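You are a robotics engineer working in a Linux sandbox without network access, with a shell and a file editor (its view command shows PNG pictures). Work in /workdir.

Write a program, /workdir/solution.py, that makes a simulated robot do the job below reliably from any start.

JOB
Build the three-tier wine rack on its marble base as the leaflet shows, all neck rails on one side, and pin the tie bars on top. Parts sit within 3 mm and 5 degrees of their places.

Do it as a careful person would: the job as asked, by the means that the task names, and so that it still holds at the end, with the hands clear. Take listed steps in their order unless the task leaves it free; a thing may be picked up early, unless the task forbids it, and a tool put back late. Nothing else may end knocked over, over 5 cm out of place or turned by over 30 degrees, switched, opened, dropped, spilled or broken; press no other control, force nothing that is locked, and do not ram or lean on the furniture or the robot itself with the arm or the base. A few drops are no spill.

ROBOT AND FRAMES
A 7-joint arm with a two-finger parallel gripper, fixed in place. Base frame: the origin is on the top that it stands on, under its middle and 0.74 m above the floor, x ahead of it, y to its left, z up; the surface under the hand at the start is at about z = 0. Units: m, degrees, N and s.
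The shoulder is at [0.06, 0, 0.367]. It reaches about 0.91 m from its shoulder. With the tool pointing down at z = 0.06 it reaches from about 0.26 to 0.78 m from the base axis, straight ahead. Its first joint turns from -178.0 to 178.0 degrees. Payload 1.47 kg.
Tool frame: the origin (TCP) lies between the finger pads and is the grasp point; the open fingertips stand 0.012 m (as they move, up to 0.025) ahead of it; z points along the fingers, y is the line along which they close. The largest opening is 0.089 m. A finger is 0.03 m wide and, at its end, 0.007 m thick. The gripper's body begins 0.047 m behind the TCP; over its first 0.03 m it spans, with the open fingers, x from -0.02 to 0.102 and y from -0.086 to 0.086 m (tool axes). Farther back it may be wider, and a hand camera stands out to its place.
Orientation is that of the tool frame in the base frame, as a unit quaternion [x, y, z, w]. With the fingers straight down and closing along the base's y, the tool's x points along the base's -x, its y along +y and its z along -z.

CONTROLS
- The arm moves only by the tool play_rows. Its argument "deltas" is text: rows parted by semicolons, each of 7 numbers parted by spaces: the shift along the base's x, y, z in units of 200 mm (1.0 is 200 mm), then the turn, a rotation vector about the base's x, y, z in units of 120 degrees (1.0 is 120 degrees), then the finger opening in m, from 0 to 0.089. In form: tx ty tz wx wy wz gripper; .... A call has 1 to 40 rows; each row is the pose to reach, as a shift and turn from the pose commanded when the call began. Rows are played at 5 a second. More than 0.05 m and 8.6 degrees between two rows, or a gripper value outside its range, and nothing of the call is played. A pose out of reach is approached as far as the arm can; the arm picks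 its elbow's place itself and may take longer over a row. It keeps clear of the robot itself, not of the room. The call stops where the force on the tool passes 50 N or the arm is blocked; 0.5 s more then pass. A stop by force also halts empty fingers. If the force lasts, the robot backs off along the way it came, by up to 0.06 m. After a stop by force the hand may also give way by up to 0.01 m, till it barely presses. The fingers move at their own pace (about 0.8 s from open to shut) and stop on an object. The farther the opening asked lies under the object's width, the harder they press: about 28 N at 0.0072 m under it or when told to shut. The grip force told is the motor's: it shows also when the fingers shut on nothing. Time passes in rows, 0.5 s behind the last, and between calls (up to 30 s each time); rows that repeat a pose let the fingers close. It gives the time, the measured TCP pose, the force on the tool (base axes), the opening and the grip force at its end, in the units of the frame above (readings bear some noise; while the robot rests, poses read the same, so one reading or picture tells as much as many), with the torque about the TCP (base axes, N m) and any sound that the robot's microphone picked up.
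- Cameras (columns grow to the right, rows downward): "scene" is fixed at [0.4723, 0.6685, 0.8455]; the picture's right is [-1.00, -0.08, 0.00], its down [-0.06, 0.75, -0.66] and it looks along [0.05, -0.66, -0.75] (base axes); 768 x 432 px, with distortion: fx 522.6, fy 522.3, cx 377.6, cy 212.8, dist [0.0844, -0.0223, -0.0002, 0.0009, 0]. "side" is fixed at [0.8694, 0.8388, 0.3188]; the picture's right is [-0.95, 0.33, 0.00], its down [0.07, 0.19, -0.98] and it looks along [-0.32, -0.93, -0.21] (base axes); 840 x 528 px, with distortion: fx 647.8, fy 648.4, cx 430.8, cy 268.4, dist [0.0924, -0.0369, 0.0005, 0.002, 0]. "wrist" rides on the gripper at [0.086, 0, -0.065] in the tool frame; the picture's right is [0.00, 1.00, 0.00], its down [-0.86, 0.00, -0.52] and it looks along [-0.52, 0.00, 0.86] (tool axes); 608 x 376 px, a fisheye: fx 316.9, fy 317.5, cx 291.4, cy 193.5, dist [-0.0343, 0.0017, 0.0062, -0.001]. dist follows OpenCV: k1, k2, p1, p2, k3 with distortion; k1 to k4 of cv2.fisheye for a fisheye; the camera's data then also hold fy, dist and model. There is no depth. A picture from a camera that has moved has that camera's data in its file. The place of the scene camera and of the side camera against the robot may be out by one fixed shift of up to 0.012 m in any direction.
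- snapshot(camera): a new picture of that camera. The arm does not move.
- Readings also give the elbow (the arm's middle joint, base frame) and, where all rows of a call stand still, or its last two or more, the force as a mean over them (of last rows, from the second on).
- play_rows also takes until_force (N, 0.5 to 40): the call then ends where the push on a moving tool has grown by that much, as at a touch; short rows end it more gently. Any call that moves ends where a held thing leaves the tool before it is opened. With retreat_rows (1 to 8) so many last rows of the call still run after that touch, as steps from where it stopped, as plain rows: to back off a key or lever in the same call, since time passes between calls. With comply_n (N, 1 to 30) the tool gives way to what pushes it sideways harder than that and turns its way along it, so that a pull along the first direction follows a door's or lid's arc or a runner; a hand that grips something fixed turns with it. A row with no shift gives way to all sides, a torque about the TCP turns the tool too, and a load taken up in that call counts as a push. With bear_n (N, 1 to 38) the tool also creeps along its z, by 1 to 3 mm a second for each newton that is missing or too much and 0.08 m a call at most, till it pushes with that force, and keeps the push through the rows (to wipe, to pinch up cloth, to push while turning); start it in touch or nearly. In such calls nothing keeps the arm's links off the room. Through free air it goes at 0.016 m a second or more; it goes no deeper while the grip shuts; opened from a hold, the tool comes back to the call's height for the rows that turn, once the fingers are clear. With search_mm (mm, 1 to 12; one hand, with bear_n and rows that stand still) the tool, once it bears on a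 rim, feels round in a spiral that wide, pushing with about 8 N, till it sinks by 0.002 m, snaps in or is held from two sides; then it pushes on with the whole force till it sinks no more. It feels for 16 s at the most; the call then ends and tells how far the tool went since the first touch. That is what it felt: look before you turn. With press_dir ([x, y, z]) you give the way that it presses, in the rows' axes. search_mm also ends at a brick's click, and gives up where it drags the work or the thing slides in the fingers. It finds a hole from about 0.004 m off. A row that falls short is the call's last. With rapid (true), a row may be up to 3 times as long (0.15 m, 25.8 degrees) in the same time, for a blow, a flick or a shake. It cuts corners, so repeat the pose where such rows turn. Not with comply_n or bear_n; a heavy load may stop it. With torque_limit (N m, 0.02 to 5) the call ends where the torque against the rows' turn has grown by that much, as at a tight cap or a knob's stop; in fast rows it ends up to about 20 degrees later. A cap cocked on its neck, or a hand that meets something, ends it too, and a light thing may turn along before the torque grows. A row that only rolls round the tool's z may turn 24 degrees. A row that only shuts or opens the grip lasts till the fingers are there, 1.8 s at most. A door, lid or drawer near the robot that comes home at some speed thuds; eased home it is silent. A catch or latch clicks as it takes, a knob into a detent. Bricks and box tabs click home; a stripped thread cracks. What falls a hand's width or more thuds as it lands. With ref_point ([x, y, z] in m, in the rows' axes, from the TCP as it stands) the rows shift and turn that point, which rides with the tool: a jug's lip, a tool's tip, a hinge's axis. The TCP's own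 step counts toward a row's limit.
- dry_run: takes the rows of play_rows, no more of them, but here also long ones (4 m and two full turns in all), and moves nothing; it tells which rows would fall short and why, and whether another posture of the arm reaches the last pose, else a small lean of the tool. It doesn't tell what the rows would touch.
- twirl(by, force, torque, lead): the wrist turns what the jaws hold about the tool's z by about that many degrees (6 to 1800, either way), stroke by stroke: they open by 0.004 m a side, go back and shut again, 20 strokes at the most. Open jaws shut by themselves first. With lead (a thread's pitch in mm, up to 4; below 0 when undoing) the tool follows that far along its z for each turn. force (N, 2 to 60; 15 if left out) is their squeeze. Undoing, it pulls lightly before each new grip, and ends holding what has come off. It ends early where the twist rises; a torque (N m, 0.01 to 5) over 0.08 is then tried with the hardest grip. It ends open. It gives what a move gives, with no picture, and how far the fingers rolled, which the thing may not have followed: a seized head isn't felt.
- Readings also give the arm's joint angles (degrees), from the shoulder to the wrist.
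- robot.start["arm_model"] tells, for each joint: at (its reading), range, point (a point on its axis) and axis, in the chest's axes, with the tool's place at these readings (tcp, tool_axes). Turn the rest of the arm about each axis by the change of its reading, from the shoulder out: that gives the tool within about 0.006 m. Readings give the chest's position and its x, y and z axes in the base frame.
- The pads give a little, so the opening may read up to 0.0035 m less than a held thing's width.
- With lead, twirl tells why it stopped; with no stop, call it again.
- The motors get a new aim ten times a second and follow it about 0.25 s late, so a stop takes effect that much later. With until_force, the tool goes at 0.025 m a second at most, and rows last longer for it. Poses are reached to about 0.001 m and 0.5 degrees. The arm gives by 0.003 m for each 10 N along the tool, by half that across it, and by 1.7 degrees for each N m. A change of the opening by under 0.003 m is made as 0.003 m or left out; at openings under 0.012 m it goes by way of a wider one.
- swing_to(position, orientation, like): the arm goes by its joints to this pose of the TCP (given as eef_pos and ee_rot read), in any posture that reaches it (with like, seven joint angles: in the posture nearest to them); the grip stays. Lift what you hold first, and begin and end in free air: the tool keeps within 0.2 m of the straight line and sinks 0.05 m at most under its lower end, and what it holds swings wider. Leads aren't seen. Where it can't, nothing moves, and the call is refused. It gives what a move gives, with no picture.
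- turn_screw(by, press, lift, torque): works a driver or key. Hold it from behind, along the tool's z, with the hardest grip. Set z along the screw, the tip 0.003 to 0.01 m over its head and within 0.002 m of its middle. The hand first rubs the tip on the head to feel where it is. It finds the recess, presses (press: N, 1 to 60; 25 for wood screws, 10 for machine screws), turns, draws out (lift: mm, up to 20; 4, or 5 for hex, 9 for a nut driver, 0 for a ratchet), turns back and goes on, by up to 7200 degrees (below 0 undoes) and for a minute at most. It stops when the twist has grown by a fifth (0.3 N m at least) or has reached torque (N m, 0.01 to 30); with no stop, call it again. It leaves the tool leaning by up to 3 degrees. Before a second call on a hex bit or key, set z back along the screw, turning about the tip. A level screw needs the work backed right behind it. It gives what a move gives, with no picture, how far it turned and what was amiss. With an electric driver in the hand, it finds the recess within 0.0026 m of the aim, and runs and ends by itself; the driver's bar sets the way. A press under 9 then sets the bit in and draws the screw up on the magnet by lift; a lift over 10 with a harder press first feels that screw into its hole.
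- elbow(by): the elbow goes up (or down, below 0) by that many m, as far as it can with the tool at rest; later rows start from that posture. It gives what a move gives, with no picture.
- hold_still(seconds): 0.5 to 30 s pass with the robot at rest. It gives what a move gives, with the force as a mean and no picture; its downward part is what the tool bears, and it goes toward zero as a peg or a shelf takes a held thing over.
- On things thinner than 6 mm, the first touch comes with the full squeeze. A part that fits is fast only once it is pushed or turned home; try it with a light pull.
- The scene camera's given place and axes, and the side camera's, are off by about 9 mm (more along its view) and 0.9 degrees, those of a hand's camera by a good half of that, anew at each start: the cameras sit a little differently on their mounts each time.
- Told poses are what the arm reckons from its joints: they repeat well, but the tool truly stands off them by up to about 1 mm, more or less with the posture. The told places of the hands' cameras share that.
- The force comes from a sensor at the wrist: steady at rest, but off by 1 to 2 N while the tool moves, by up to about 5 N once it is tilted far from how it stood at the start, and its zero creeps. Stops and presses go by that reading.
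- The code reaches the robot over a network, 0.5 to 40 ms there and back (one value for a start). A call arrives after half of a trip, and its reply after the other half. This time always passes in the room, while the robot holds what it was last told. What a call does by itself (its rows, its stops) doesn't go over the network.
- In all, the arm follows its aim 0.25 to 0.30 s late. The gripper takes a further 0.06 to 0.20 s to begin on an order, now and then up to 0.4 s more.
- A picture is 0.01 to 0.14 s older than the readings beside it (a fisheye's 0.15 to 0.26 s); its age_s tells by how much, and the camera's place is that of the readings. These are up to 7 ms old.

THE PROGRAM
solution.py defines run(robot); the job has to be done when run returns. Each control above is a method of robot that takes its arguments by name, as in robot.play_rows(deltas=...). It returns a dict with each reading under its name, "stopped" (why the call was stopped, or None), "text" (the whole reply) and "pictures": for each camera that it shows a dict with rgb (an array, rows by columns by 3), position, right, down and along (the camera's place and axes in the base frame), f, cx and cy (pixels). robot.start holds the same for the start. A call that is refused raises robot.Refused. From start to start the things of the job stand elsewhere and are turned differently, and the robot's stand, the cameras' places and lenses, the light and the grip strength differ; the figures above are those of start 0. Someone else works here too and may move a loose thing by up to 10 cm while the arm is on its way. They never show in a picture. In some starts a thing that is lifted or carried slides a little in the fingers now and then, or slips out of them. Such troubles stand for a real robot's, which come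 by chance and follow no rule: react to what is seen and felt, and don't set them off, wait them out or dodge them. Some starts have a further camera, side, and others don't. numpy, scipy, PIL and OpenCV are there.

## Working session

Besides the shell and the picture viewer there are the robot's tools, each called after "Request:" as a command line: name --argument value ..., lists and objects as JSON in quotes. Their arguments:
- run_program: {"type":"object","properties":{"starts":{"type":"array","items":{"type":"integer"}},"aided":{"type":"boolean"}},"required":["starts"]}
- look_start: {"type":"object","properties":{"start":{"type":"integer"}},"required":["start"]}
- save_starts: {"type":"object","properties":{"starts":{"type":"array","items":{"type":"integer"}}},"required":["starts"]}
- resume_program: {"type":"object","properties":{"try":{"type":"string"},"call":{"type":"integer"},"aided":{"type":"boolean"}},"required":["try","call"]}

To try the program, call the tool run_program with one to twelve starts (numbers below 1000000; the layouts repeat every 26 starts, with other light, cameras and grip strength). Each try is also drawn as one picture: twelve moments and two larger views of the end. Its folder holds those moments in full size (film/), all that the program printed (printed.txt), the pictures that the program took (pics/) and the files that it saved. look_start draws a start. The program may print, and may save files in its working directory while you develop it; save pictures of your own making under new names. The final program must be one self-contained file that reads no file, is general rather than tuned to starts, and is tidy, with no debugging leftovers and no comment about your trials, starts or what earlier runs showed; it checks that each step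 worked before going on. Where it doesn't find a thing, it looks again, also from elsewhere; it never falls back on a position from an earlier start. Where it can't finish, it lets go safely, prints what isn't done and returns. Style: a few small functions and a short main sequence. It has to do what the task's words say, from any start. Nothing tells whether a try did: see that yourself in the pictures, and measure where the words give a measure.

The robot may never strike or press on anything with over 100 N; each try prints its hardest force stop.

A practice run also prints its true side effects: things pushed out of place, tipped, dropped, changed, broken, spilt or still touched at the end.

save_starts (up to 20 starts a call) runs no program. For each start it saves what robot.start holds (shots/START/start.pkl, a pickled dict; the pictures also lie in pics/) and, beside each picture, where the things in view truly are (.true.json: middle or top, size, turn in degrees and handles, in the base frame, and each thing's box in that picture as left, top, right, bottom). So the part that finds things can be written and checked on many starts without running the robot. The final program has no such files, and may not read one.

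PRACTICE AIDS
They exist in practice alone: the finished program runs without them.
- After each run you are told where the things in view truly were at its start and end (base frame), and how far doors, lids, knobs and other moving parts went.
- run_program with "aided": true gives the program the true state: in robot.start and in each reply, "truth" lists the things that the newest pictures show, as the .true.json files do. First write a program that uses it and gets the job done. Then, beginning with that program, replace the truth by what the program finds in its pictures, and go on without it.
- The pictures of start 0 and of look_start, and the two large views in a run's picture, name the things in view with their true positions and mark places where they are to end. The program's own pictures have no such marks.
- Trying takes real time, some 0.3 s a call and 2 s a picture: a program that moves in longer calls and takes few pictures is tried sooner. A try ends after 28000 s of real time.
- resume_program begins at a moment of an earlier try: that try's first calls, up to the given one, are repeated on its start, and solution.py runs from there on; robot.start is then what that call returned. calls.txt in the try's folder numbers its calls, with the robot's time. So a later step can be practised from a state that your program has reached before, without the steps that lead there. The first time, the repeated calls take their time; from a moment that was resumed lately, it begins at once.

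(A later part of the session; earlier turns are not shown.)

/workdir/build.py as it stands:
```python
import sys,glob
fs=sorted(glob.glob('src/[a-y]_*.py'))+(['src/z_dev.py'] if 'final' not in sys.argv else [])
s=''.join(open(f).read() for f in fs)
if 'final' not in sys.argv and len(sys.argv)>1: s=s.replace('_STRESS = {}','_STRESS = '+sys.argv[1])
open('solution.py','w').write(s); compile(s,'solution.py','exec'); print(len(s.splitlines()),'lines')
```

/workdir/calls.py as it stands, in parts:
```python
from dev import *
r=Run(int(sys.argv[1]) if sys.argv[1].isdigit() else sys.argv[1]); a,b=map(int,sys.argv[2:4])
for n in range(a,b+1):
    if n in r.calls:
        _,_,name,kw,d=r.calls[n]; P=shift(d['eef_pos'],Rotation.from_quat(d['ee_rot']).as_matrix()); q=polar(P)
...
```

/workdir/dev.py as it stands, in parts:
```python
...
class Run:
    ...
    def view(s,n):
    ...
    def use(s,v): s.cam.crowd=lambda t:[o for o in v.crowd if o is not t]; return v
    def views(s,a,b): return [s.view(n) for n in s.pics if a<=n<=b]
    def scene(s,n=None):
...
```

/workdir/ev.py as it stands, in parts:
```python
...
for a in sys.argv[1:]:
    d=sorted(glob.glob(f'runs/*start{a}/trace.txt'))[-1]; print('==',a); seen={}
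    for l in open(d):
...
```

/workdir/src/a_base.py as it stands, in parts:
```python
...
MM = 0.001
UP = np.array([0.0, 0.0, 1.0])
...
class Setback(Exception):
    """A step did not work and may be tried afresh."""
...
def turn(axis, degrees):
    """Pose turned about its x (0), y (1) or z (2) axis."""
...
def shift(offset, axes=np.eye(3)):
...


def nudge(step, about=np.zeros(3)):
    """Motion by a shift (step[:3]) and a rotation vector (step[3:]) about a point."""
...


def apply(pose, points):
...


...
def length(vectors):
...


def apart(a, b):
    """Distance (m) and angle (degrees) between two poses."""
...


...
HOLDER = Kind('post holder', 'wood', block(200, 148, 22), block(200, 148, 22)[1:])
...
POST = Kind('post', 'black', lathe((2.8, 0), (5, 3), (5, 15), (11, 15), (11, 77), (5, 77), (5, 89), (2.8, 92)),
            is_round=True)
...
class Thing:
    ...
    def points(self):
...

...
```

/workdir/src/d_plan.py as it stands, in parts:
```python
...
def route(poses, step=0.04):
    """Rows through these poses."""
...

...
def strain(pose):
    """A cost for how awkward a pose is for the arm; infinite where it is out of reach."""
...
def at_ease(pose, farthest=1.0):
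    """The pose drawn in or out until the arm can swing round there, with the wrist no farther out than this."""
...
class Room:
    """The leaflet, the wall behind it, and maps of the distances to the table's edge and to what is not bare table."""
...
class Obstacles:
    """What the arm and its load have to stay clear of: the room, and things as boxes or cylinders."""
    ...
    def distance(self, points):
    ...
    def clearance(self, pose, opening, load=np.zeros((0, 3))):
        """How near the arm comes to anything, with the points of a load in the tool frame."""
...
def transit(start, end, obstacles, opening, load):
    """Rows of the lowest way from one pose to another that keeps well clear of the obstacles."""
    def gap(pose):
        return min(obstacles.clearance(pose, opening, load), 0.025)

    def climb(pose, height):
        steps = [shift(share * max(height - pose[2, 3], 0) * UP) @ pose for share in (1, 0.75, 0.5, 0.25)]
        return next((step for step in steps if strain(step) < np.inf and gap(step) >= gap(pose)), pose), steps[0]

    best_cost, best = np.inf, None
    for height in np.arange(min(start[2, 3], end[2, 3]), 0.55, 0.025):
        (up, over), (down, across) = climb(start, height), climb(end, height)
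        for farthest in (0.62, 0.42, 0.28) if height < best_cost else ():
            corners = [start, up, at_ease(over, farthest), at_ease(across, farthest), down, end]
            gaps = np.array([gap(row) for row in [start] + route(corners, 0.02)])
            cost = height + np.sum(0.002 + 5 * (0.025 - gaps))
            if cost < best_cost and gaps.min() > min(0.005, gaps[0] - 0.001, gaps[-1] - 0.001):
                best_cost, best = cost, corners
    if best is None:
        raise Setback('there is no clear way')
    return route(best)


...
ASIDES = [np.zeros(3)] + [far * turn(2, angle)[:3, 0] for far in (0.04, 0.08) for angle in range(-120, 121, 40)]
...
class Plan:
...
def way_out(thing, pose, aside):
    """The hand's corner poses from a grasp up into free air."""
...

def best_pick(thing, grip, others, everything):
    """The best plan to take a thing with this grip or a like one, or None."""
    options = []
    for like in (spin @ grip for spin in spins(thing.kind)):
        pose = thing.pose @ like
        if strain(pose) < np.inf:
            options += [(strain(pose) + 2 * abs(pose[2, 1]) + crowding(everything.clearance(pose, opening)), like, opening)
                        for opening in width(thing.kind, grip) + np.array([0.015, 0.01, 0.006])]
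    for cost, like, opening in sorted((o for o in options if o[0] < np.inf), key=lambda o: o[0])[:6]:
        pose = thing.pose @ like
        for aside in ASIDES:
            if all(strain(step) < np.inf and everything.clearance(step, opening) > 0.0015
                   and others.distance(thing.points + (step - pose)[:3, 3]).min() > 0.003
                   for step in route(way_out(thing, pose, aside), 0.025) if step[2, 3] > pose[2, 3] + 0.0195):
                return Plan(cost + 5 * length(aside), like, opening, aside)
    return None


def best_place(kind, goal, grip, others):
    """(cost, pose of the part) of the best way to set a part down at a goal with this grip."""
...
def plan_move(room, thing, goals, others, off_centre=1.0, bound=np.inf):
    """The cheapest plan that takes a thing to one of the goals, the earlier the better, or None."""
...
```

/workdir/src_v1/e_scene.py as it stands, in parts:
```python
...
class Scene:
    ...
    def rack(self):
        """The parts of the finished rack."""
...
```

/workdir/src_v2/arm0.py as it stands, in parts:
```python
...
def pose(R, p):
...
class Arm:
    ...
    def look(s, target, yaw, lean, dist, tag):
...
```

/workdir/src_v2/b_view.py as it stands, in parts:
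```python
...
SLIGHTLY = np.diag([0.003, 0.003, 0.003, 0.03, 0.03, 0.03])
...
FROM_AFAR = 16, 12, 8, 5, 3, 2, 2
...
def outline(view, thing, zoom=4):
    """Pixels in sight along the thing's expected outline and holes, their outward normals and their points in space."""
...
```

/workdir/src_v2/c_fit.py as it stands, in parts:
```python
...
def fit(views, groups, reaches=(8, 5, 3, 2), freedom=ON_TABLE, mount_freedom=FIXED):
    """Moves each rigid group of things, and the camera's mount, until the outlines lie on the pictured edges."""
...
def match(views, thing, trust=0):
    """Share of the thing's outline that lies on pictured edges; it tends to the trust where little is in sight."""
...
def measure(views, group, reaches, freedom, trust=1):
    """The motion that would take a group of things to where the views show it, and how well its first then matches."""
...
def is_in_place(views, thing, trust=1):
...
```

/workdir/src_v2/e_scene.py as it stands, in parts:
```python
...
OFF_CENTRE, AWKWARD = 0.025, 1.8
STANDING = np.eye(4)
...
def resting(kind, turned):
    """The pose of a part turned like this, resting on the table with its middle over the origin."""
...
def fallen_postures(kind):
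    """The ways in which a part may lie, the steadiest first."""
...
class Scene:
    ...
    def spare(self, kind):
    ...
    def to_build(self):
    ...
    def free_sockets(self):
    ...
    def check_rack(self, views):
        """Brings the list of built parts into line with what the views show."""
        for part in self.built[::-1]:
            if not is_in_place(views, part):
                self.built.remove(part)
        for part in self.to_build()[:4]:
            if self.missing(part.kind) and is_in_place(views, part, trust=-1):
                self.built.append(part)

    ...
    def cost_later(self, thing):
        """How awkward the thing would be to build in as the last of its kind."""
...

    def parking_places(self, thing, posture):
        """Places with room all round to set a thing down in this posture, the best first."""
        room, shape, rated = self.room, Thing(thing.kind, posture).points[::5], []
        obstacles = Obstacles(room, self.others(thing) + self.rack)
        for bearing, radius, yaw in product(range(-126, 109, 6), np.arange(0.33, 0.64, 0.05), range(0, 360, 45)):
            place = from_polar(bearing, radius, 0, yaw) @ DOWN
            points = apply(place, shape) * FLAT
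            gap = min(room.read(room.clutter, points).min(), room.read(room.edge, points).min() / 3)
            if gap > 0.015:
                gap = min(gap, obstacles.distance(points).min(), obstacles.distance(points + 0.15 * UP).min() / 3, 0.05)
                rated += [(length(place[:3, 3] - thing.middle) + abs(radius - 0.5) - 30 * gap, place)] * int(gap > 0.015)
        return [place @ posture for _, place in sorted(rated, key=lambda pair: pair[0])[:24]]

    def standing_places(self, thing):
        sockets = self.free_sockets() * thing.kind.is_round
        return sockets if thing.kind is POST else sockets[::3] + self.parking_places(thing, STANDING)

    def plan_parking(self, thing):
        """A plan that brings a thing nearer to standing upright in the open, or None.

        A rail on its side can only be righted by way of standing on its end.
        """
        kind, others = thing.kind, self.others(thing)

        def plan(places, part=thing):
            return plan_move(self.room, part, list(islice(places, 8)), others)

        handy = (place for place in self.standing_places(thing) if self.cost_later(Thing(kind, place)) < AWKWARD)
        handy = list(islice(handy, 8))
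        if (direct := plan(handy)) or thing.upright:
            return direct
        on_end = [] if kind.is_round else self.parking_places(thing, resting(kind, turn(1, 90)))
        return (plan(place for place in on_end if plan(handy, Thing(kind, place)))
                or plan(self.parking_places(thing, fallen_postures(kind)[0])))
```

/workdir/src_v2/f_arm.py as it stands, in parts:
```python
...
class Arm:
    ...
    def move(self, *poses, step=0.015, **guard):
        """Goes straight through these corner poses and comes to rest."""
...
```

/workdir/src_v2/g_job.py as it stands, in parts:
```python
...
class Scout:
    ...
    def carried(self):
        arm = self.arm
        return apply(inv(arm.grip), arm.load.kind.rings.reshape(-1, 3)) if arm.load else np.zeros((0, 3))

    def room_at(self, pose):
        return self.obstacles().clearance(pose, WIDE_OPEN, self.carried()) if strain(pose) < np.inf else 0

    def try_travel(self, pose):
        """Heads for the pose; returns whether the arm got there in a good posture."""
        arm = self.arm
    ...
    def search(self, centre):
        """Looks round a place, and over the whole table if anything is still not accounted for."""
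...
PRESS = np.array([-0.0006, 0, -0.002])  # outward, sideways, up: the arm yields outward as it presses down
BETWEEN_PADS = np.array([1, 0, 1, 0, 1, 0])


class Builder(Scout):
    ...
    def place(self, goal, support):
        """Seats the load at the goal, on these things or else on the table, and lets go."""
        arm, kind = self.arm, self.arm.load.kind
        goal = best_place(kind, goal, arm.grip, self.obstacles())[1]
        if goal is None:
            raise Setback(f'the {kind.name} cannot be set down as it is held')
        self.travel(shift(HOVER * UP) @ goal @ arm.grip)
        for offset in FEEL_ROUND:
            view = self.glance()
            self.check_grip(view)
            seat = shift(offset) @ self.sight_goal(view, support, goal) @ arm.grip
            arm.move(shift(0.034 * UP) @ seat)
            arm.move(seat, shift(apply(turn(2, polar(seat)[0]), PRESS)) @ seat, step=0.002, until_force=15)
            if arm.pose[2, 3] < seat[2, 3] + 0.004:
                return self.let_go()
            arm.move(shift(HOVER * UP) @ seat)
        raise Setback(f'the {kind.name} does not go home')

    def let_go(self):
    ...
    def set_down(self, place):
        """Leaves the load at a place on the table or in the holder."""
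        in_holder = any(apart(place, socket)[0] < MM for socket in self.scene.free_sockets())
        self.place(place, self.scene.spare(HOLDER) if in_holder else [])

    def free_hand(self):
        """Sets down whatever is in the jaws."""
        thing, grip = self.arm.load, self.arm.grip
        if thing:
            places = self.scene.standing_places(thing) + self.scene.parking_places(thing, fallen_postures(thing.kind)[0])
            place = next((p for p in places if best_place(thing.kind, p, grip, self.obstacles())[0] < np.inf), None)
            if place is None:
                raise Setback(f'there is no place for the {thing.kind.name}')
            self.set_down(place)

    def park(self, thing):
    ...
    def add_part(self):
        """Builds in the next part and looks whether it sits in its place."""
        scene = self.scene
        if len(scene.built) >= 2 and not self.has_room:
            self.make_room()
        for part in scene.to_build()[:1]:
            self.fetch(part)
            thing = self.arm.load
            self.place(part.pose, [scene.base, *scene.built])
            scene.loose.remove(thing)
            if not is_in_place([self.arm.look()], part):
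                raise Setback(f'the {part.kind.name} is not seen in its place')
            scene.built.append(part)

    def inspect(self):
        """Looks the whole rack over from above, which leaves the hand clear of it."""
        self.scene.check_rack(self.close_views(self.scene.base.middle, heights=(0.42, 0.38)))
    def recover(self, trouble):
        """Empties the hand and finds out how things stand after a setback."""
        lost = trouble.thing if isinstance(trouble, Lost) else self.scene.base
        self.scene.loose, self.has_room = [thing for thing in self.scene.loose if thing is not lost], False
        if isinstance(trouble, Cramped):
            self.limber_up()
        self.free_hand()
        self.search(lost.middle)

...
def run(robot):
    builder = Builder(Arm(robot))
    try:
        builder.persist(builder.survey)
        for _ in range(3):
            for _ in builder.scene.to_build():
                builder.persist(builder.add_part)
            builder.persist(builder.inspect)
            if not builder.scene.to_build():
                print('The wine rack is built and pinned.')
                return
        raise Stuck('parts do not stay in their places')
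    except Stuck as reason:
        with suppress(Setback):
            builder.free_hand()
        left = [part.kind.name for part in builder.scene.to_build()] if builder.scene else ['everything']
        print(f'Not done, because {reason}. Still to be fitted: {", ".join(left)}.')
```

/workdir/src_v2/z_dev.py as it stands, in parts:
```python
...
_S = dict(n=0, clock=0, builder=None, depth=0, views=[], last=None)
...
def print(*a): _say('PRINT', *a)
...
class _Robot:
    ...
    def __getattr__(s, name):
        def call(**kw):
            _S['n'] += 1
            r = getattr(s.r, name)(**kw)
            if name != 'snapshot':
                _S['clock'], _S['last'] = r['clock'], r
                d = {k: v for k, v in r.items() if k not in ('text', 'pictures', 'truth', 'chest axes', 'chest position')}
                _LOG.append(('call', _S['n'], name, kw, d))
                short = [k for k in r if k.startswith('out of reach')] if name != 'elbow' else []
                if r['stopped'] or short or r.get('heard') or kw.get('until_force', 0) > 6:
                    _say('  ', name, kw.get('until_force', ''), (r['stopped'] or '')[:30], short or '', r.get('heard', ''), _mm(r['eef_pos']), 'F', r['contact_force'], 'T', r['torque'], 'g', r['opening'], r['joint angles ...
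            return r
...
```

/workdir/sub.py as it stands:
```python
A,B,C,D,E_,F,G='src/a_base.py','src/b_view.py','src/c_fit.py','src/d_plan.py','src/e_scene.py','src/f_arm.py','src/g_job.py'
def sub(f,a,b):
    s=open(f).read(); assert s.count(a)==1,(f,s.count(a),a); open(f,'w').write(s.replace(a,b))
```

```bash
cd /workdir && cat > t18.py <<'E'
from dev import *
import re
s=int(sys.argv[1]); r=Run(s); pos=[];neg=[]
T=[(int(l[:4]),int(re.search(r'stock (\d+)',l)[1])) for l in open(r.dir+'/trace.txt') if ' stock ' in l][1:7]
T.append((max(r.pics),3))
for n,k in T:
    ns=[m for m in r.pics if m<=n][-k:]; V=[r.view(m) for m in ns]; sc=r.scene(ns[-1])
    for p in sc.built+sc.to_build()[:4]:
        mo,score=measure(V,[p],(8,5,3,2),SLIGHTLY/2,1); d=length(apply(mo,p.middle)-p.middle); N=sum(len(outline(v,p)[0]) for v in V)
        (pos if p in sc.built else neg).append((round(float(score),2),round(float(d*1000),1),round(float(match(V,p,1)),2),N,sc.rack.index(p),n,k))
print(s,'POS',len(pos),sorted(pos)[:5],'far',[x for x in pos if x[1]>3]); print('NEG',len(neg),sorted(neg)[-5:],sorted(x[2] for x in neg)[-3:])
E
(python3 t18.py 223; python3 t18.py 221) > o1.txt & (python3 t18.py 226;  python3 t18.py 222) > o2.txt; wait; cat o1.txt o2.txt
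```

```text
223 POS 73 [(0.47, 0.4, 0.4, 109, 16, 655, 3), (0.56, 0.3, 0.53, 663, 6, 396, 10), (0.57, 0.3, 0.54, 308, 6, 382, 3), (0.57, 0.6, 0.49, 216, 0, 369, 3), (0.63, 0.6, 0.59, 377, 0, 382, 3)] far []
NEG 24 [(0.19, 0.8, 0.14, 149, 16, 369, 3), (0.2, 0.0, 0.21, 37, 5, 161, 3), (0.21, 0.0, 0.21, 37, 5, 178, 3), (0.21, 0.1, 0.24, 64, 2, 65, 3), (1.0, 0.0, 1.0, 0, 15, 369, 3)] [0.21, 0.24, 1.0]
221 POS 60 [(0.45, 0.5, 0.54, 79, 17, 451, 3), (0.6, 0.3, 0.66, 77, 16, 497, 3), (0.61, 0.1, 0.62, 265, 0, 497, 3), (0.64, 0.3, 0.65, 56, 0, 284, 3), (0.67, 1.1, 0.63, 384, 6, 451, 3)] far []
NEG 14 [(1.0, 0.0, 1.0, 0, 11, 284, 3), (1.0, 0.0, 1.0, 0, 12, 235, 3), (1.0, 0.0, 1.0, 0, 12, 284, 3), (1.0, 0.0, 1.0, 0, 13, 284, 3), (1.0, 0.0, 1.0, 0, 14, 284, 3)] [1.0, 1.0, 1.0]
226 POS 71 [(0.25, 0.0, 0.25, 38, 13, 368, 3), (0.35, 0.2, 0.33, 105, 9, 383, 10), (0.45, 0.2, 0.48, 211, 1, 391, 2), (0.51, 0.3, 0.54, 282, 0, 391, 2), (0.51, 0.4, 0.51, 227, 0, 368, 3)] far []
NEG 28 [(1.0, 0.0, 1.0, 0, 16, 368, 3), (1.0, 0.0, 1.0, 0, 16, 779, 3), (1.0, 0.0, 1.0, 0, 17, 352, 3), (1.0, 0.0, 1.0, 0, 17, 368, 3), (1.0, 0.0, 1.0, 0, 17, 779, 3)] [1.0, 1.0, 1.0]
222 POS 44 [(0.44, 0.1, 0.42, 101, 18, 558, 3), (0.65, 0.2, 0.77, 20, 4, 558, 3), (0.69, 0.4, 0.59, 36, 16, 558, 3), (0.69, 0.4, 0.65, 153, 14, 558, 3), (0.69, 0.7, 0.52, 219, 12, 558, 3)] far []
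NEG 21 [(1.0, 0.0, 1.0, 0, 5, 189, 3), (1.0, 0.0, 1.0, 0, 5, 266, 3), (1.0, 0.0, 1.0, 0, 8, 189, 3), (1.0, 0.0, 1.0, 0, 8, 266, 3), (1.0, 0.0, 1.0, 0, 10, 358, 3)] [1.0, 1.0, 1.0]
```

```bash
cd /workdir && cat runs/013_*/trace.txt | grep -A1 "let go" | grep " fit " | sed -E 's/.*fit ([a-z]+).*>([0-9.]+)/\1 \2/' | sort -k1,1 -k2,2n | awk '{a[$1]=a[$1]" "$2} END{for(k in a) print k, substr(a[k],1,100)}'; cat runs/013_*/trace.txt | grep "HELD" | sed -E 's/.*fit ([a-z]+).*>([0-9.]+)/\1 \2/' | sort -k1,1 -k2,2n | awk '{a[$1]=a[$1]" "$2} END{for(k in a) print "HELD",k, substr(a[k],1,100)}'; grep -B2 -A4 SLIDE runs/013_start22[256]/trace.txt | cut -c18-190 | head -60
```

```text
tie  0.75 0.78 0.81 0.83 0.83 0.83 0.85 0.87
belly  0.70 0.74 0.79 0.80 0.82 0.87 0.87 0.88 0.90 0.91 0.93 0.93 0.95 0.96 0.96 0.96 0.96 0.97 0.98 0.98
pin  0.49 0.50 0.51 0.58 0.59 0.60 0.63 0.65 0.65 0.68 0.71 0.80 0.81 0.83
neck  0.68 0.74 0.77 0.79 0.81 0.81 0.82 0.83 0.83 0.85 0.85 0.88 0.89 0.90 0.91 0.91 0.95 0.96 0.97 0.98
post  0.75 0.79 0.80 0.80 0.86 0.86 0.86 0.87 0.87 0.88 0.88 0.88 0.89 0.89 0.89 0.89 0.90 0.90 0.90 0.90
HELD tie  0.78 0.81 0.83 0.84 0.84 0.86 0.86 0.87 0.88 0.88 0.89 0.89 0.89 0.89 0.89 0.89 0.89 0.90 0.90 0.90
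HELD belly  0.65 0.68 0.69 0.78 0.80 0.83 0.84 0.86 0.87 0.88 0.89 0.90 0.90 0.92 0.93 0.93 0.93 0.95 0.95 0.96
HELD pin  0.24 0.33 0.56 0.59 0.67 0.69 0.71 0.75 0.77 0.77 0.79 0.81 0.86 0.88 0.90
HELD neck  0.12 0.74 0.75 0.75 0.78 0.79 0.85 0.89 0.91 0.92 0.93 0.93 0.93 0.93 0.94 0.95 0.96 0.96 0.97 0.97
HELD post  0.26 0.53 0.56 0.58 0.65 0.66 0.66 0.68 0.70 0.71 0.72 0.72 0.73 0.74 0.74 0.74 0.75 0.75 0.75 0.75
/trace.txt- 144  315.5  place
/trace.txt- 148  319.1    fit post HELD (0.2 0.1 3.7) [ 0.4 -0.8  0. ] m 0.28>0.75
/trace.txt: 148  319.1  SLIDE (0.6 0.0 3.8) 0.8 deg
/trace.txt- 148  319.1    fit marble base  (-0.4 0.3 -0.0) [ 0. -0. -0.] m 0.79>0.78
/trace.txt- 150  325.1    play_rows 15    (311.1 -309.1 124.5) F [-2.1, 2.8, 11.1] T [0.03, 0.06, 0.01] g 0.0216 
/trace.txt- 150  325.1    let go; on base (-101.8 -55.9 92.8) gave (1.7 0.3 -3.7)
/trace.txt- 154  329.2    fit post  (-0.4 0.1 -0.2) [-0.  0.  0.] m 0.84>0.92

/trace.txt-  54  110.9  place
/trace.txt-  59  119.5    fit belly rail HELD (-2.9 -0.1 4.2) [-0.1 -1.6 -0. ] m 0.08>0.87
/trace.txt:  59  119.5  SLIDE (-2.2 0.0 4.3) 1.6 deg
/trace.txt-  59  119.5    fit marble base  (-0.0 0.2 -0.0) [ 0.  -0.  -0.1] m 0.92>0.92
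/trace.txt-  61  125.2    play_rows 15 stopped in row 19: the force o   (505.7 -88.5 73.2) F [-1.1, 0.4, 0.2] T [-0.07, 0.06, 0.15] g 0.0221 
/trace.txt-  63  126.7    fit belly rail HELD (-1.1 -0.0 2.2) [-0.2 -0.7 -0.2] m 0.59>0.84
/trace.txt-  63  126.7    fit marble base  (-0.1 -0.0 -0.0) [ 0.  -0.  -0.1] m 0.93>0.94
/trace.txt-  65  132.4    play_rows 15 stopped in row 20: the force o   (505.5 -88.1 73.1) F [-0.2, 0.9, -0.3] T [-0.12, -0.02, 0.06] g 0.0221 
/trace.txt-  67  133.9    fit belly rail HELD (-1.2 0.3 2.6) [-0.2 -1.  -0. ] m 0.47>0.89
/trace.txt:  67  133.9  SLIDE (-0.6 0.0 2.7) 1.0 deg
/trace.txt-  67  133.9    fit marble base  (-0.2 0.1 -0.1) [ 0.   0.  -0.1] m 0.94>0.94
/trace.txt-  69  138.5    play_rows 15 stopped in row 14: the force o   (507.0 -87.1 86.3) F [-0.4, 1.2, 0.0] T [-0.11, 0.03, 0.05] g 0.0221 
/trace.txt-  71  140.0    fit belly rail HELD (-0.2 -0.1 0.5) [-0.  -0.2 -0.3] m 0.63>0.83
/trace.txt-  71  140.0    fit marble base  (-0.1 0.0 -0.0) [ 0.1 -0.  -0.1] m 0.93>0.93

/trace.txt- 871 1934.7    play_rows 15 stopped in row 20: the force o   (59.4 -500.7 36.2) F [0.5, 0.1, -0.5] T [0.08, 0.05, -0.01] g 0.0215 
/trace.txt- 873 1936.3    fit post HELD (1.0 0.3 2.4) [-0.1  0.8 -0.3] m 0.00>0.75
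/trace.txt: 873 1936.3  SLIDE (0.6 0.0 2.3) 0.8 deg
/trace.txt- 875 1942.2    play_rows 15    (59.7 -501.9 36.0) F [0.0, 2.4, 7.7] T [0.08, 0.07, 0.0] g 0.0215 
/trace.txt- 875 1942.2    let go; on base (-342.6 422.3 12.8) gave (-0.4 0.3 -4.0)
/trace.txt- 878 1946.0  PARK post (59.6 -480.8 12.8)
/trace.txt- 878 1946.0  pick post (59.6 -480.8 12.8) up -0.00 cost 1.65 pitch 85 tip (5.0 -0.0 65.6) open 0.037 aside (0.0 0.0) az -90 r 0.50 z 0.03 tw 0

/trace.txt-1397 3136.0  place
/trace.txt-1399 3139.0    fit post HELD (1.1 0.4 2.5) [-0.2  0.8 -0.4] m 0.00>0.77
/trace.txt:1399 3139.0  SLIDE (0.7 0.0 2.4) 0.8 deg
/trace.txt-1401 3144.9    play_rows 15    (60.0 -502.1 36.1) F [1.0, 3.5, 8.4] T [0.03, 0.06, 0.01] g 0.0215 
/trace.txt-1401 3144.9    let go; on base (-342.9 421.9 12.8) gave (-0.2 0.0 -4.1)
/trace.txt-1404 3148.8 INSTALL 11 post cpu 664
/trace.txt-1404 3148.8  PARK post (60.1 -481.1 12.8)

/trace.txt- 624 1288.7  place
/trace.txt- 626 1290.3    fit tie bar HELD (-0.3 0.7 2.9) [-0.2 -0.4 -0. ] m 0.44>0.91
/trace.txt: 626 1290.3  SLIDE (-0.2 -0.0 2.9) 0.4 deg
/trace.txt- 628 1296.4    play_rows 15    (689.4 -0.7 30.1) F [-1.2, -0.2, 2.6] T [0.11, -0.16, 0.02] g 0.0239 
/trace.txt- 628 1296.4    let go; on base (431.0 -283.2 7.2) gave (-0.6 0.5 -2.2)
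/trace.txt- 631 1300.6  PARK tie bar (689.3 -1.8 7.8)
/trace.txt- 631 1300.6  pick tie bar (689.3 -1.8 7.8) up 1.00 cost 0.63 pitch 0 tip (0.0 -0.0 5.0) open 0.039 aside (0.0 0.0) az 0 r 0.63 z 0.03 tw 45
```

```bash
cd /workdir && sed -n 12,34p runs/013_start225/trace.txt | cut -c1-190; python3 calls.py 225 53 77; grep -h "HELD" runs/013_*/trace.txt | grep -E ">0.[0-4]" | cut -c1-150;  grep -l -E "HELD.*>0.[0-4]" runs/013_*/trace.txt
```

```text
  43   90.6    let go; on base (-0.4 54.6 39.7) gave (0.1 0.9 -1.7)
  47   94.7    fit neck rail  (-0.2 0.6 0.3) [ 0.1 -0.  -0. ] m 0.49>0.97
  47   94.7 INSTALL 1 belly rail cpu 16
  47   94.7  pick belly rail (762.7 -330.8 20.0) up 1.00 cost 1.04 pitch 30 tip (2.5 -0.0 22.4) open 0.037 aside (0.0 0.0) az -25 r 0.77 z 0.04 tw 28
  50  101.3    fit belly rail  (-0.4 0.5 -0.2) [ 0.  0. -0.] m 0.96>0.98
  54  110.9  place
  59  119.5    fit belly rail HELD (-2.9 -0.1 4.2) [-0.1 -1.6 -0. ] m 0.08>0.87
  59  119.5  SLIDE (-2.2 0.0 4.3) 1.6 deg
  59  119.5    fit marble base  (-0.0 0.2 -0.0) [ 0.  -0.  -0.1] m 0.92>0.92
  61  125.2    play_rows 15 stopped in row 19: the force o   (505.7 -88.5 73.2) F [-1.1, 0.4, 0.2] T [-0.07, 0.06, 0.15] g 0.0221 
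  63  126.7    fit belly rail HELD (-1.1 -0.0 2.2) [-0.2 -0.7 -0.2] m 0.59>0.84
  63  126.7    fit marble base  (-0.1 -0.0 -0.0) [ 0.  -0.  -0.1] m 0.93>0.94
  65  132.4    play_rows 15 stopped in row 20: the force o   (505.5 -88.1 73.1) F [-0.2, 0.9, -0.3] T [-0.12, -0.02, 0.06] g 0.0221 
  67  133.9    fit belly rail HELD (-1.2 0.3 2.6) [-0.2 -1.  -0. ] m 0.47>0.89
  67  133.9  SLIDE (-0.6 0.0 2.7) 1.0 deg
  67  133.9    fit marble base  (-0.2 0.1 -0.1) [ 0.   0.  -0.1] m 0.94>0.94
  69  138.5    play_rows 15 stopped in row 14: the force o   (507.0 -87.1 86.3) F [-0.4, 1.2, 0.0] T [-0.11, 0.03, 0.05] g 0.0221 
  71  140.0    fit belly rail HELD (-0.2 -0.1 0.5) [-0.  -0.2 -0.3] m 0.63>0.83
  71  140.0    fit marble base  (-0.1 0.0 -0.0) [ 0.1 -0.  -0.1] m 0.93>0.93
  73  146.0    play_rows 15    (504.2 -87.1 72.8) F [0.8, -0.4, 7.3] T [-0.13, 0.04, 0.07] g 0.0221 
  73  146.0    let go; on base (0.5 -54.3 41.3) gave (1.9 -2.4 -2.8)
  77  150.1    fit belly rail  (-0.3 0.1 0.5) [-0.1 -0.1  0.1] m 0.94>0.95
  77  150.1  PARK belly rail (847.9 -259.9 20.0)
53 play_ 3  az -25 r 0.768 z 0.044 tw 28 tilt 14 -26 J [-33, 71, 9, 62, 21, 23, -53] g 0.0221  
54 play_ 9  az -25 r 0.768 z 0.144 tw 28 tilt 14 -26 J [-33, 58, 7, 70, 20, 29, -49] g 0.0221  
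55 play_ 22  az -11 r 0.454 z 0.109 tw -74 tilt -28 -8 J [63, 45, -59, 135, 20, 23, 78] g 0.0221  
56 play_ 2  az -11 r 0.454 z 0.109 tw -73 tilt -28 -8 J [63, 45, -59, 135, 20, 23, 78] g 0.0221  
57 elbow 1  az -11 r 0.454 z 0.109 tw -74 tilt -28 -8 J [34, 27, -36, 134, -34, 26, 118] g 0.0221  ['row 1']
58 play_ 2  az -11 r 0.454 z 0.109 tw -73 tilt -28 -8 J [34, 27, -37, 134, -34, 26, 118] g 0.0221  
60 play_ 3  az -11 r 0.454 z 0.103 tw -74 tilt -30 -8 J [36, 28, -37, 133, -36, 26, 120] g 0.0221  
61 play_ 21 15 az -11 r 0.454 z 0.073 tw -73 tilt -30 -8 J [35, 34, -36, 132, -35, 22, 122] g 0.0221 stopped in row 19: the force on the tool 
62 play_ 5  az -11 r 0.454 z 0.114 tw -73 tilt -30 -8 J [37, 26, -38, 134, -36, 27, 119] g 0.0221  
64 play_ 3  az -11 r 0.453 z 0.102 tw -73 tilt -30 -8 J [36, 29, -38, 134, -35, 26, 120] g 0.0221  
65 play_ 21 15 az -11 r 0.454 z 0.073 tw -74 tilt -30 -8 J [35, 34, -36, 132, -34, 22, 121] g 0.0221 stopped in row 20: the force on the tool 
66 play_ 5  az -11 r 0.454 z 0.113 tw -73 tilt -30 -8 J [37, 27, -38, 134, -35, 27, 119] g 0.0221  
68 play_ 3  az -11 r 0.456 z 0.106 tw -74 tilt -31 -9 J [38, 29, -38, 133, -35, 26, 120] g 0.0221  
69 play_ 21 15 az -11 r 0.455 z 0.086 tw -73 tilt -31 -9 J [37, 33, -38, 132, -35, 24, 121] g 0.0221 stopped in row 14: the force on the tool 
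70 play_ 5  az -11 r 0.456 z 0.116 tw -74 tilt -31 -9 J [38, 27, -39, 133, -36, 28, 120] g 0.0221  
72 play_ 3  az -11 r 0.451 z 0.106 tw -74 tilt -30 -8 J [38, 28, -39, 134, -35, 26, 120] g 0.0221  
73 play_ 21 15 az -11 r 0.453 z 0.073 tw -74 tilt -31 -8 J [37, 35, -38, 132, -34, 22, 122] g 0.0221  
74 play_ 3  az -11 r 0.453 z 0.073 tw -74 tilt -31 -8 J [36, 35, -37, 132, -34, 22, 122] g 0.0221  
75 play_ 3  az -11 r 0.453 z 0.073 tw -74 tilt -30 -8 J [36, 34, -37, 132, -34, 22, 121] g 0.0337  
76 play_ 4  az -11 r 0.453 z 0.100 tw -74 tilt -30 -8 J [37, 29, -38, 133, -34, 26, 120] g 0.0337  
 549 1226.3    fit pin HELD (1.0 0.8 1.0) [-0.1 -0.   0. ] m 0.15>0.24
 636 1445.3    fit pin HELD (-0.0 0.3 -0.0) [ 0.1 -0.   0. ] m 0.33>0.33
 344  753.4    fit neck rail HELD (-0.1 0.0 -0.2) [ 0.   0.1 -0. ] m 0.00>0.12
 259  597.6    fit post HELD (-0.4 0.1 -0.2) [-0.1  0.   0. ] m 0.29>0.26
runs/013_start222/trace.txt
runs/013_start223/trace.txt
runs/013_start224/trace.txt
runs/013_start225/trace.txt
```

```bash
cd /workdir && cat > e.py <<'E'
from sub import *
# climb clearance
sub(D,'''def best_pick(thing, grip, others, everything):''','''def can_rise(pose, opening, load, obstacles):
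    """Whether the hand can climb with its load to above the rack, straight up or drawing in."""
    top = shift(max(0.36 - pose[2, 3], 0) * UP) @ pose
    return any(all(strain(step) < np.inf and obstacles.clearance(step, opening, load) > 0.008
                   for step in route([pose, end], 0.025)) for end in (top, at_ease(top, 0.42)))


def best_pick(thing, grip, others, everything):''')
sub(D,'''        pose = thing.pose @ like
        for aside in ASIDES:
            if all(strain(step) < np.inf and everything.clearance(step, opening) > 0.0015
                   and others.distance(thing.points + (step - pose)[:3, 3]).min() > 0.003
                   for step in route(way_out(thing, pose, aside), 0.025) if step[2, 3] > pose[2, 3] + 0.0195):
                return Plan(cost + 5 * length(aside), like, opening, aside)
''','''        pose = thing.pose @ like
        load = apply(inv(pose), thing.points)
        for aside in ASIDES:
            way = way_out(thing, pose, aside)
            steps = [step for step in route(way, 0.025) if step[2, 3] > pose[2, 3] + 0.0195]
            if all(strain(step) < np.inf and everything.clearance(step, opening) > 0.0015
                   and others.distance(apply(step, load)).min() > 0.003 for step in steps):
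                if can_rise(way[-1], opening, load, others):
                    return Plan(cost + 5 * length(aside), like, opening, aside)
''')
sub(D,"gaps.min() > min(0.005, gaps[0] - 0.001, gaps[-1] - 0.001)","gaps.min() > min(0.003, gaps[0], gaps[-1]) - 0.0015")
# parking
sub(E_,'''        """A plan that brings a thing nearer to standing upright in the open, or None.

        A rail on its side can only be righted by way of standing on its end.
        """
        kind, others = thing.kind, self.others(thing)

        def plan(places, part=thing):
            return plan_move(self.room, part, list(islice(places, 8)), others)

        handy = (place for place in self.standing_places(thing) if self.cost_later(Thing(kind, place)) < AWKWARD)
        handy = list(islice(handy, 8))
        if (direct := plan(handy)) or thing.upright:
            return direct
        on_end = [] if kind.is_round else self.parking_places(thing, resting(kind, turn(1, 90)))
        return (plan(place for place in on_end if plan(handy, Thing(kind, place)))
                or plan(self.parking_places(thing, fallen_postures(kind)[0])))
''','''        """A plan that brings a thing nearer to standing upright in the open, or None.

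        What cannot be righted at once goes by way of other places: a rail on its side has to stand on its end first.
        """
        kind, others = thing.kind, self.others(thing)

        def plan(start, ends):
            return plan_move(self.room, Thing(kind, start), ends, others)

        handy = (place for place in self.standing_places(kind) if self.cost_later(Thing(kind, place)) < AWKWARD)
        goals = list(islice(handy, 8))
        for posture in [resting(kind, turn(1, 90))] * (not kind.is_round) + fallen_postures(kind)[:1]:
            if (found := plan(thing.pose, goals)) or thing.upright:
                return found
            goals = list(islice((place for place in self.parking_places(kind, posture) if plan(place, goals)), 6))
        return plan(thing.pose, goals)
''')
sub(E_,'''    def parking_places(self, thing, posture):
        """Places with room all round to set a thing down in this posture, the best first."""
        room, shape, rated = self.room, Thing(thing.kind, posture).points[::5], []
        obstacles = Obstacles(room, self.others(thing) + self.rack)
''','''    def parking_places(self, kind, posture):
        """Places with room all round to set a part down in this posture, the best first."""
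        room, shape, rated = self.room, Thing(kind, posture).points[::5], []
        obstacles = Obstacles(room, self.others() + self.rack)
''')
sub(E_,'''                rated += [(length(place[:3, 3] - thing.middle) + abs(radius - 0.5) - 30 * gap, place)] * int(gap > 0.015)
        return [place @ posture for _, place in sorted(rated, key=lambda pair: pair[0])[:24]]

    def standing_places(self, thing):
        sockets = self.free_sockets() * thing.kind.is_round
        return sockets if thing.kind is POST else sockets[::3] + self.parking_places(thing, STANDING)
''','''                rated += [(apart(place, self.base.pose)[0] + abs(radius - 0.5) - 30 * gap, place)] * int(gap > 0.015)
        return [place @ posture for _, place in sorted(rated, key=lambda pair: pair[0])[:120:3]]

    def standing_places(self, kind):
        sockets = self.free_sockets() * kind.is_round
        return sockets if kind is POST else sockets[::3] + self.parking_places(kind, STANDING)
''')
sub(E_,'''            if not is_in_place(views, part):
''','''            if not is_in_place(views, part, trust=3):
''')
sub(G,'''        in_holder = any(apart(place, socket)[0] < MM for socket in self.scene.free_sockets())
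        self.place(place, self.scene.spare(HOLDER) if in_holder else [])

    def free_hand(self):
        """Sets down whatever is in the jaws."""
        thing, grip = self.arm.load, self.arm.grip
        if thing:
            places = self.scene.standing_places(thing) + self.scene.parking_places(thing, fallen_postures(thing.kind)[0])
            place = next((p for p in places if best_place(thing.kind, p, grip, self.obstacles())[0] < np.inf), None)
            if place is None:
                raise Setback(f'there is no place for the {thing.kind.name}')
            self.set_down(place)
''','''        thing, in_holder = self.arm.load, any(apart(place, socket)[0] < MM for socket in self.scene.free_sockets())
        self.place(place, self.scene.spare(HOLDER) if in_holder else [])
        thing.pose = place

    def free_hand(self):
        """Sets the load down at a good place, or else on whatever lies below it."""
        arm, kind, obstacles = self.arm, self.arm.load.kind, self.obstacles()
        places = self.scene.standing_places(kind) + self.scene.parking_places(kind, fallen_postures(kind)[0])
        for place in islice((place for place in places if best_place(kind, place, arm.grip, obstacles)[0] < np.inf), 3):
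            with suppress(Setback):
                self.set_down(place)
            if not arm.load:
                return
        arm.move(shift(-arm.pose[2, 3] * UP) @ arm.aim, step=0.005, until_force=4)
        self.let_go()
''')
sub(G,'''        self.free_hand()
        self.search(lost.middle)''','''        if self.arm.load:
            self.free_hand()
        self.search(lost.middle)''')
sub(G,'''            builder.free_hand()
''','''            if builder.arm.load:
                builder.free_hand()
''')
sub(G,'''            if not is_in_place([self.arm.look()], part):
                raise Setback(f'the {part.kind.name} is not seen in its place')
            scene.built.append(part)
''','''            scene.built.append(part)
            if not is_in_place([self.arm.look()], part):
                raise Setback(f'the {part.kind.name} is not seen in its place')
''')
E
python3 e.py; cat > t18.py <<'E'
from dev import *
out={}
for s in sys.argv[1:]:
    r=Run(int(s))
    for n in [n for n in r.pics if any(x[2]=='held' for x in r.pics[n][6])][:26]:
        v=r.use(r.view(n)); t=v.held; R=v.tool[:3,:3]; res=[]
        for F in (SLIGHTLY,np.kron(np.eye(2),R)@np.diag([0.01,0.001,0.01,0.005,0.1,0.005])):
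            m,sc=measure([v],[t],FROM_AFAR,F,0); l=inv(v.tool)@m@v.tool
            sl=nudge(np.r_[l[:3,3],Rotation.from_matrix(l[:3,:3]).as_rotvec()]*BETWEEN_PADS); c=apply(inv(v.tool),t.points)
            res+=[round(float(length(apply(sl,c)-c).mean()*1000),1),round(float(sc),2)]
        out.setdefault(t.kind.name,[]).append((res[2],res[3],res[0],res[1],int(s),n))
for k,x in out.items(): print(k,len(x),np.median([a[0] for a in x]),sorted(x)[-5:])
E
python3 t18.py 221 222 223 > o1.txt & python3 t18.py 224 225 226 > o2.txt; wait; cat o1.txt o2.txt
```

```text
neck rail 9 1.3 [(1.3, 0.93, 0.9, 0.93, 223, 235), (1.6, 0.93, 1.4, 0.93, 223, 41), (1.8, 0.85, 1.2, 0.89, 221, 48), (2.1, 0.89, 1.1, 0.89, 221, 310), (2.3, 0.97, 1.6, 0.97, 222, 332)]
belly rail 11 1.6 [(1.8, 0.97, 1.1, 0.97, 222, 82), (2.1, 0.91, 1.5, 0.89, 223, 252), (2.1, 0.97, 1.1, 0.97, 221, 329), (2.2, 0.96, 1.1, 0.95, 223, 93), (2.7, 0.72, 1.1, 0.71, 221, 198)]
tie bar 8 0.9 [(0.8, 0.82, 0.8, 0.81, 221, 349), (1.0, 0.84, 1.0, 0.84, 222, 481), (1.4, 0.78, 1.4, 0.77, 223, 494), (1.7, 0.9, 1.6, 0.91, 222, 97), (2.3, 0.83, 2.3, 0.82, 222, 498)]
post 31 1.6 [(3.2, 0.58, 1.5, 0.6, 223, 313), (3.2, 0.86, 1.0, 0.85, 223, 297), (3.3, 0.76, 1.7, 0.89, 221, 151), (4.2, 0.52, 1.5, 0.52, 221, 294), (6.0, 0.78, 3.8, 0.73, 222, 148)]
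pin 12 1.25 [(1.7, 0.86, 0.7, 0.88, 223, 537), (2.2, 0.77, 0.6, 0.71, 221, 463), (2.4, 0.64, 0.8, 0.59, 221, 407), (2.6, 0.66, 1.1, 0.63, 221, 482), (3.0, 0.32, 1.3, 0.24, 222, 549)]
neck rail 10 1.1 [(1.2, 0.77, 0.9, 0.75, 226, 279), (1.5, 0.75, 0.8, 0.73, 226, 64), (1.8, 0.94, 1.6, 0.94, 224, 361), (2.2, 0.96, 1.0, 0.96, 224, 44), (2.8, 0.83, 0.7, 0.8, 225, 41)]
belly rail 14 1.55 [(1.8, 0.96, 0.8, 0.95, 224, 59), (2.1, 0.97, 1.3, 0.97, 224, 92), (4.1, 0.87, 2.7, 0.88, 225, 67), (4.3, 0.82, 2.4, 0.85, 225, 63), (8.1, 0.88, 5.0, 0.86, 225, 59)]
post 33 1.0 [(1.6, 0.81, 1.1, 0.85, 224, 284), (1.6, 0.86, 1.3, 0.88, 224, 107), (1.9, 0.83, 1.0, 0.83, 226, 261), (2.2, 0.69, 1.9, 0.76, 225, 464), (2.4, 0.61, 1.2, 0.71, 225, 169)]
tie bar 15 0.9 [(1.3, 0.88, 1.2, 0.9, 226, 474), (1.5, 0.78, 1.5, 0.79, 224, 394), (1.5, 0.88, 1.4, 0.89, 226, 555), (1.5, 0.89, 1.5, 0.88, 224, 411), (1.7, 0.96, 1.6, 0.96, 225, 105)]
pin 3 2.1 [(0.7, 0.81, 0.4, 0.85, 224, 459), (2.1, 0.83, 0.8, 0.76, 224, 426), (2.2, 0.63, 0.5, 0.58, 224, 441)]
```

```bash
cd /workdir && cat > e.py <<'E'
from sub import *
sub(G,'''        arm = self.arm
        motion, score = measure([view], [arm.load], FROM_AFAR, SLIGHTLY, trust=0)
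        local = inv(arm.pose) @ motion @ arm.pose
        slide = nudge(np.r_[local[:3, 3], Rotation.from_matrix(local[:3, :3]).as_rotvec()] * BETWEEN_PADS)
        if score > 0.42 and length(apply(slide, self.carried()) - self.carried()).mean() > 0.0025:
            arm.grip = arm.grip @ inv(slide)
            arm.load.pose = arm.pose @ inv(arm.grip)
''','''        arm, points = self.arm, self.arm.load.points
        between_pads = np.kron(np.eye(2), arm.pose[:3, :3]) * [0.01, 0.001, 0.01, 0, 0.1, 0]
        motion, score = measure([view], [arm.load], FROM_AFAR, SLIGHTLY, trust=0)
        if score > 0.42 and length((apply(motion, points) - points) @ arm.pose[:3, 0:3:2]).mean() > 0.0025:
            fit([view], [[arm.load]], FROM_AFAR, between_pads)
            arm.grip = inv(arm.load.pose) @ arm.pose
''')
sub(G,'''BETWEEN_PADS = np.array([1, 0, 1, 0, 1, 0])
''','')
sub(G,"seat[2, 3] + 0.004","seat[2, 3] + 0.0055")
sub('src/z_dev.py',"""            _S['n'] += 1
""","""            _S['n'] += 1
            if _S['n'] > 1150: raise RuntimeError('too many calls')
""")
E
python3 e.py; cat > t14.py <<'E'
from dev import *
for s in map(int,sys.argv[1:]):
    r=Run(s); sc=r.scene(r.first); 
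    if s<216: sc.room=Room(r.views(2,r.first-1),sc.base)
    t0=time.time(); c=[(t,round(float(sc.cost_later(t)),1)) for t in sc.loose if t.kind is not HOLDER]; print(s,s%26,' '.join(t.kind.name[:2]+str(x) for t,x in c),'%.0fs'%(time.time()-t0),end=' ')
    t0=time.time(); print([(lambda p:p and (round(float(p.cost),1),np.round(p.goal[:2,3],2).tolist()))(sc.plan_parking(t)) for t,x in c if x>=AWKWARD],'%.0fs'%(time.time()-t0),flush=True)
E
python3 t14.py 209 210 212 213 214 215 216 217 218 > o1.txt 2>&1 & python3 t14.py 219 220 221 222 223 224 225 226 227 > o2.txt 2>&1; wait; cat o1.txt o2.txt
```

```text
Traceback (most recent call last):
  File "/workdir/t14.py", line 3, in <module>
    r=Run(s); sc=r.scene(r.first);
                 ~~~~~~~^^^^^^^^^
  File "/workdir/dev.py", line 23, in scene
    if not hasattr(sc.room,'sill'): sc.room.wall.pose=sc.room.wall.pose@shift([-0.5,0,0])@turn(1,6)@shift([0.51,0,0]); sc.room.sill=Thing(SILL,shift(0.347*UP)@sc.room.wall.pose)
                                                      ^^^^^^^^^^^^^^^^^
AttributeError: 'numpy.ndarray' object has no attribute 'pose'
219 11 ne0.5 ne0.3 ne0.2 be1.0 be0.5 be1.8 ti1.0 ti1.8 po0.1 po0.2 po0.1 po0.1 po0.1 po0.1 po0.1 po0.1 pi0.7 pi0.9 pi0.9 pi0.7 13s [(2.1, [0.45, -0.43]), (2.7, [0.45, -0.43])] 2s
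220 12 ne0.2 ne1.2 ne0.7 be0.3 be1.8 be1.8 ti1.2 ti1.8 po0.2 po0.1 po0.1 po0.2 po0.2 po0.2 po0.1 po0.1 pi0.8 pi0.8 pi0.5 pi0.7 11s [(0.8, [0.28, -0.48]), (0.6, [0.56, 0.16]), (2.0, [0.52, 0.15])] 2s
221 13 ne0.3 ne0.5 ne0.5 be0.7 be0.3 be1.5 ti1.2 ti1.8 po0.2 po0.1 po0.1 po0.2 po0.1 po0.1 po0.2 po0.2 pi0.5 pi0.5 pi0.6 pi0.5 8s [(1.7, [0.69, 0.0])] 1s
222 14 ne1.1 ne0.2 ne0.2 be0.4 be1.8 be1.8 ti0.7 ti1.8 po0.1 po0.2 po0.2 po0.2 po0.2 po0.2 po0.2 po0.2 pi0.8 pi0.5 pi1.2 pi1.1 13s [(0.6, [0.06, -0.53]), (1.2, [0.06, -0.53]), (1.9, [0.44, -0.04])] 3s
223 15 ne0.5 ne0.5 ne0.4 be0.3 be1.8 be1.8 ti1.2 ti0.9 po0.1 po0.3 po0.2 po0.2 po0.1 po0.2 po0.2 po0.2 pi0.5 pi0.5 pi0.5 pi0.7 8s [(1.4, [0.22, -0.5]), (1.8, [0.22, -0.5])] 3s
224 16 ne0.2 ne1.8 ne0.5 be1.8 be1.8 be1.8 ti0.7 ti1.0 po0.3 po0.2 po0.1 po0.2 po0.4 po0.3 po0.2 po0.2 pi0.8 pi0.9 pi1.0 pi0.8 15s [(1.5, [0.02, -0.43]), (0.9, [0.43, -0.51]), (1.4, [0.02, -0.43]), (1.8, [0.02, -0.43])] 2s
225 17 ne0.4 ne0.9 ne0.6 be1.8 be0.4 be1.8 ti1.1 ti1.8 po0.1 po0.2 po0.2 po0.2 po0.1 po0.2 po0.2 po0.2 pi0.5 pi0.5 pi1.1 pi0.7 10s [(1.1, [0.35, -0.5]), (1.9, [0.16, -0.47]), (0.7, [0.06, -0.48])] 2s
226 18 ne0.2 ne0.4 ne0.6 be0.7 be0.8 be0.8 ti1.2 ti0.7 po0.3 po0.3 po0.2 po0.2 po0.2 po0.3 po0.3 po0.3 pi0.6 pi0.5 pi0.5 pi0.7 9s [] 0s
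227 19 ne0.2 ne0.3 ne0.4 be0.5 be1.8 be1.3 ti0.9 ti0.7 po0.6 po0.6 po0.6 po0.6 po0.6 po0.6 po0.6 po0.6 pi1.2 pi1.4 pi1.3 pi1.4 28s [(1.3, [0.11, -0.48])] 2s
```

```bash
cd /workdir && sed -i "s/if not hasattr(sc.room,'sill'):/if not hasattr(sc.room,'sill') and isinstance(getattr(sc.room,'wall',0),Thing):/" dev.py && (python3 t14.py 209 210 212 213  > o1.txt 2>&1 & python3 t14.py 214 215 216 217 218 > o2.txt 2>&1; wait; cat o1.txt o2.txt; python3 t15.py); python3 build.py
```

```text
209 1 ne1.5 ne0.4 ne0.2 be1.8 be1.8 be1.8 ti1.6 ti1.4 po0.2 po0.3 po0.3 po0.3 po0.3 po0.2 po0.3 po0.3 pi0.5 pi0.5 pi0.5 pi1.1 11s [(1.1, [0.54, 0.0]), (0.3, [0.54, 0.0]), (1.3, [0.54, 0.0])] 2s
210 2 ne0.4 ne0.3 ne0.2 be1.0 be0.8 be1.8 ti1.1 ti1.8 po0.1 po0.2 po0.2 po0.2 po0.1 po0.2 po0.2 po0.2 pi0.5 pi0.7 pi0.8 pi0.8 11s [(1.8, [0.06, -0.58]), (2.1, [0.63, -0.12])] 2s
212 4 ne0.7 ne1.8 ne1.8 be0.3 be1.8 be1.8 ti0.8 ti1.6 po0.1 po0.2 po0.1 po0.2 po0.1 po0.2 po0.2 po0.2 pi0.5 pi0.5 pi0.5 pi0.9 8s [(0.9, [0.64, -0.26]), (1.7, [0.56, -0.29]), (1.0, [0.64, -0.26]), (1.8, [0.56, -0.29])] 3s
213 5 ne0.9 ne0.2 ne1.8 be1.8 be1.8 be1.8 ti1.8 ti1.3 po0.2 po0.1 po0.2 po0.1 po0.2 po0.1 po0.1 po0.1 pi1.0 pi1.0 pi0.5 pi0.8 13s [(1.2, [0.06, -0.58]), (1.7, [0.06, -0.58]), (1.0, [0.06, -0.58]), (2.7, [0.06, -0.58]), (0.7, [0.49, -0.04])] 3s
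214 6 ne0.2 ne0.5 ne0.3 be0.4 be1.8 be0.2 ti1.6 ti1.8 po0.2 po0.3 po0.3 po0.3 po0.3 po0.3 po0.3 po0.3 pi0.5 pi0.7 6s [(1.2, [0.11, -0.48]), None] 2s
215 7 ne0.2 ne0.2 ne0.2 be0.5 be0.8 be0.6 ti1.8 ti1.8 po0.3 po0.3 po0.3 po0.3 po0.3 po0.3 po0.3 po0.3 pi0.5 pi0.5 pi0.6 pi0.7 9s [(0.8, [0.45, -0.35]), (2.7, [0.45, -0.35])] 3s
216 8 ne0.4 ne0.3 ne0.7 be1.8 be1.4 be1.8 ti1.7 ti1.5 po0.3 po0.2 po0.1 po0.3 po0.2 po0.2 po0.2 po0.2 pi0.5 pi0.8 pi0.8 pi1.0 10s [(0.9, [0.16, -0.47]), (0.9, [0.16, -0.47])] 2s
217 9 ne0.4 ne0.2 ne0.2 be1.8 be0.3 be1.8 ti0.6 ti1.8 po0.1 po0.2 po0.2 po0.2 po0.2 po0.2 po0.2 po0.2 pi0.5 pi0.8 pi0.7 pi0.6 9s [(1.8, [0.53, 0.42]), (1.6, [0.53, 0.42]), (3.0, [0.45, 0.28])] 2s
218 10 ne0.7 ne0.2 ne0.6 be1.8 be1.8 be1.8 ti1.4 ti0.6 po0.3 po0.2 po0.2 po0.1 po0.2 po0.1 po0.2 po0.2 pi0.5 pi0.6 pi0.5 pi0.8 8s [(0.7, [0.18, -0.57]), (1.9, [0.69, 0.07]), (3.1, [0.18, -0.57])] 2s
pin [ 0.424 -0.186  0.009] up 0.21 later 1.80
   (2.67, [-27.58, 0.42, 0.04, 109.72, -0.21, 0.2], array([-0.004,  0.001,  0.033])) 24.9 s
   at [-12.0, 0.37, 0.04, -0.0, 0.0, 0.12]
pin [ 0.432 -0.079  0.009] up 0.21 later 1.80
   (3.81, [-12.0, 0.36, 0.04, -0.0, 0.0, -0.58], array([-0.004,  0.001,  0.032])) 16.1 s
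   at [-84.33, 0.36, 0.06, -54.52, 0.64, 0.46]
pin [ 0.112 -0.342  0.029] up 1.00 later 0.62
neck rail [ 0.696 -0.258  0.011] up 0.00 later 1.80
   (4.61, [-22.08, 0.69, 0.03, 20.89, -0.0, -0.0], array([ 0.   , -0.005,  0.02 ])) 4.1 s
   at [-102.0, 0.48, 0.03, 45.0, -0.0, -0.0]
neck rail [-0.04  -0.47   0.011] up 0.00 later 1.80
   (4.47, [-100.66, 0.49, 0.03, -136.34, -0.54, 0.57], array([-0.001, -0.001,  0.02 ])) 3.4 s
   at [-10.52, 0.63, 0.13, 88.52, -0.79, 0.02]
neck rail [ 0.676 -0.131  0.118] up 0.00 later 1.80
   (2.73, [-12.0, 0.61, 0.2, -0.0, 0.0, -0.79], array([ 0.064, -0.   ,  0.023])) 0.7 s
   at [0.0, 0.41, 0.04, -0.0, -0.0, 0.79]
neck rail [0.39 0.   0.02] up 1.00 later 0.35
1357 lines
```

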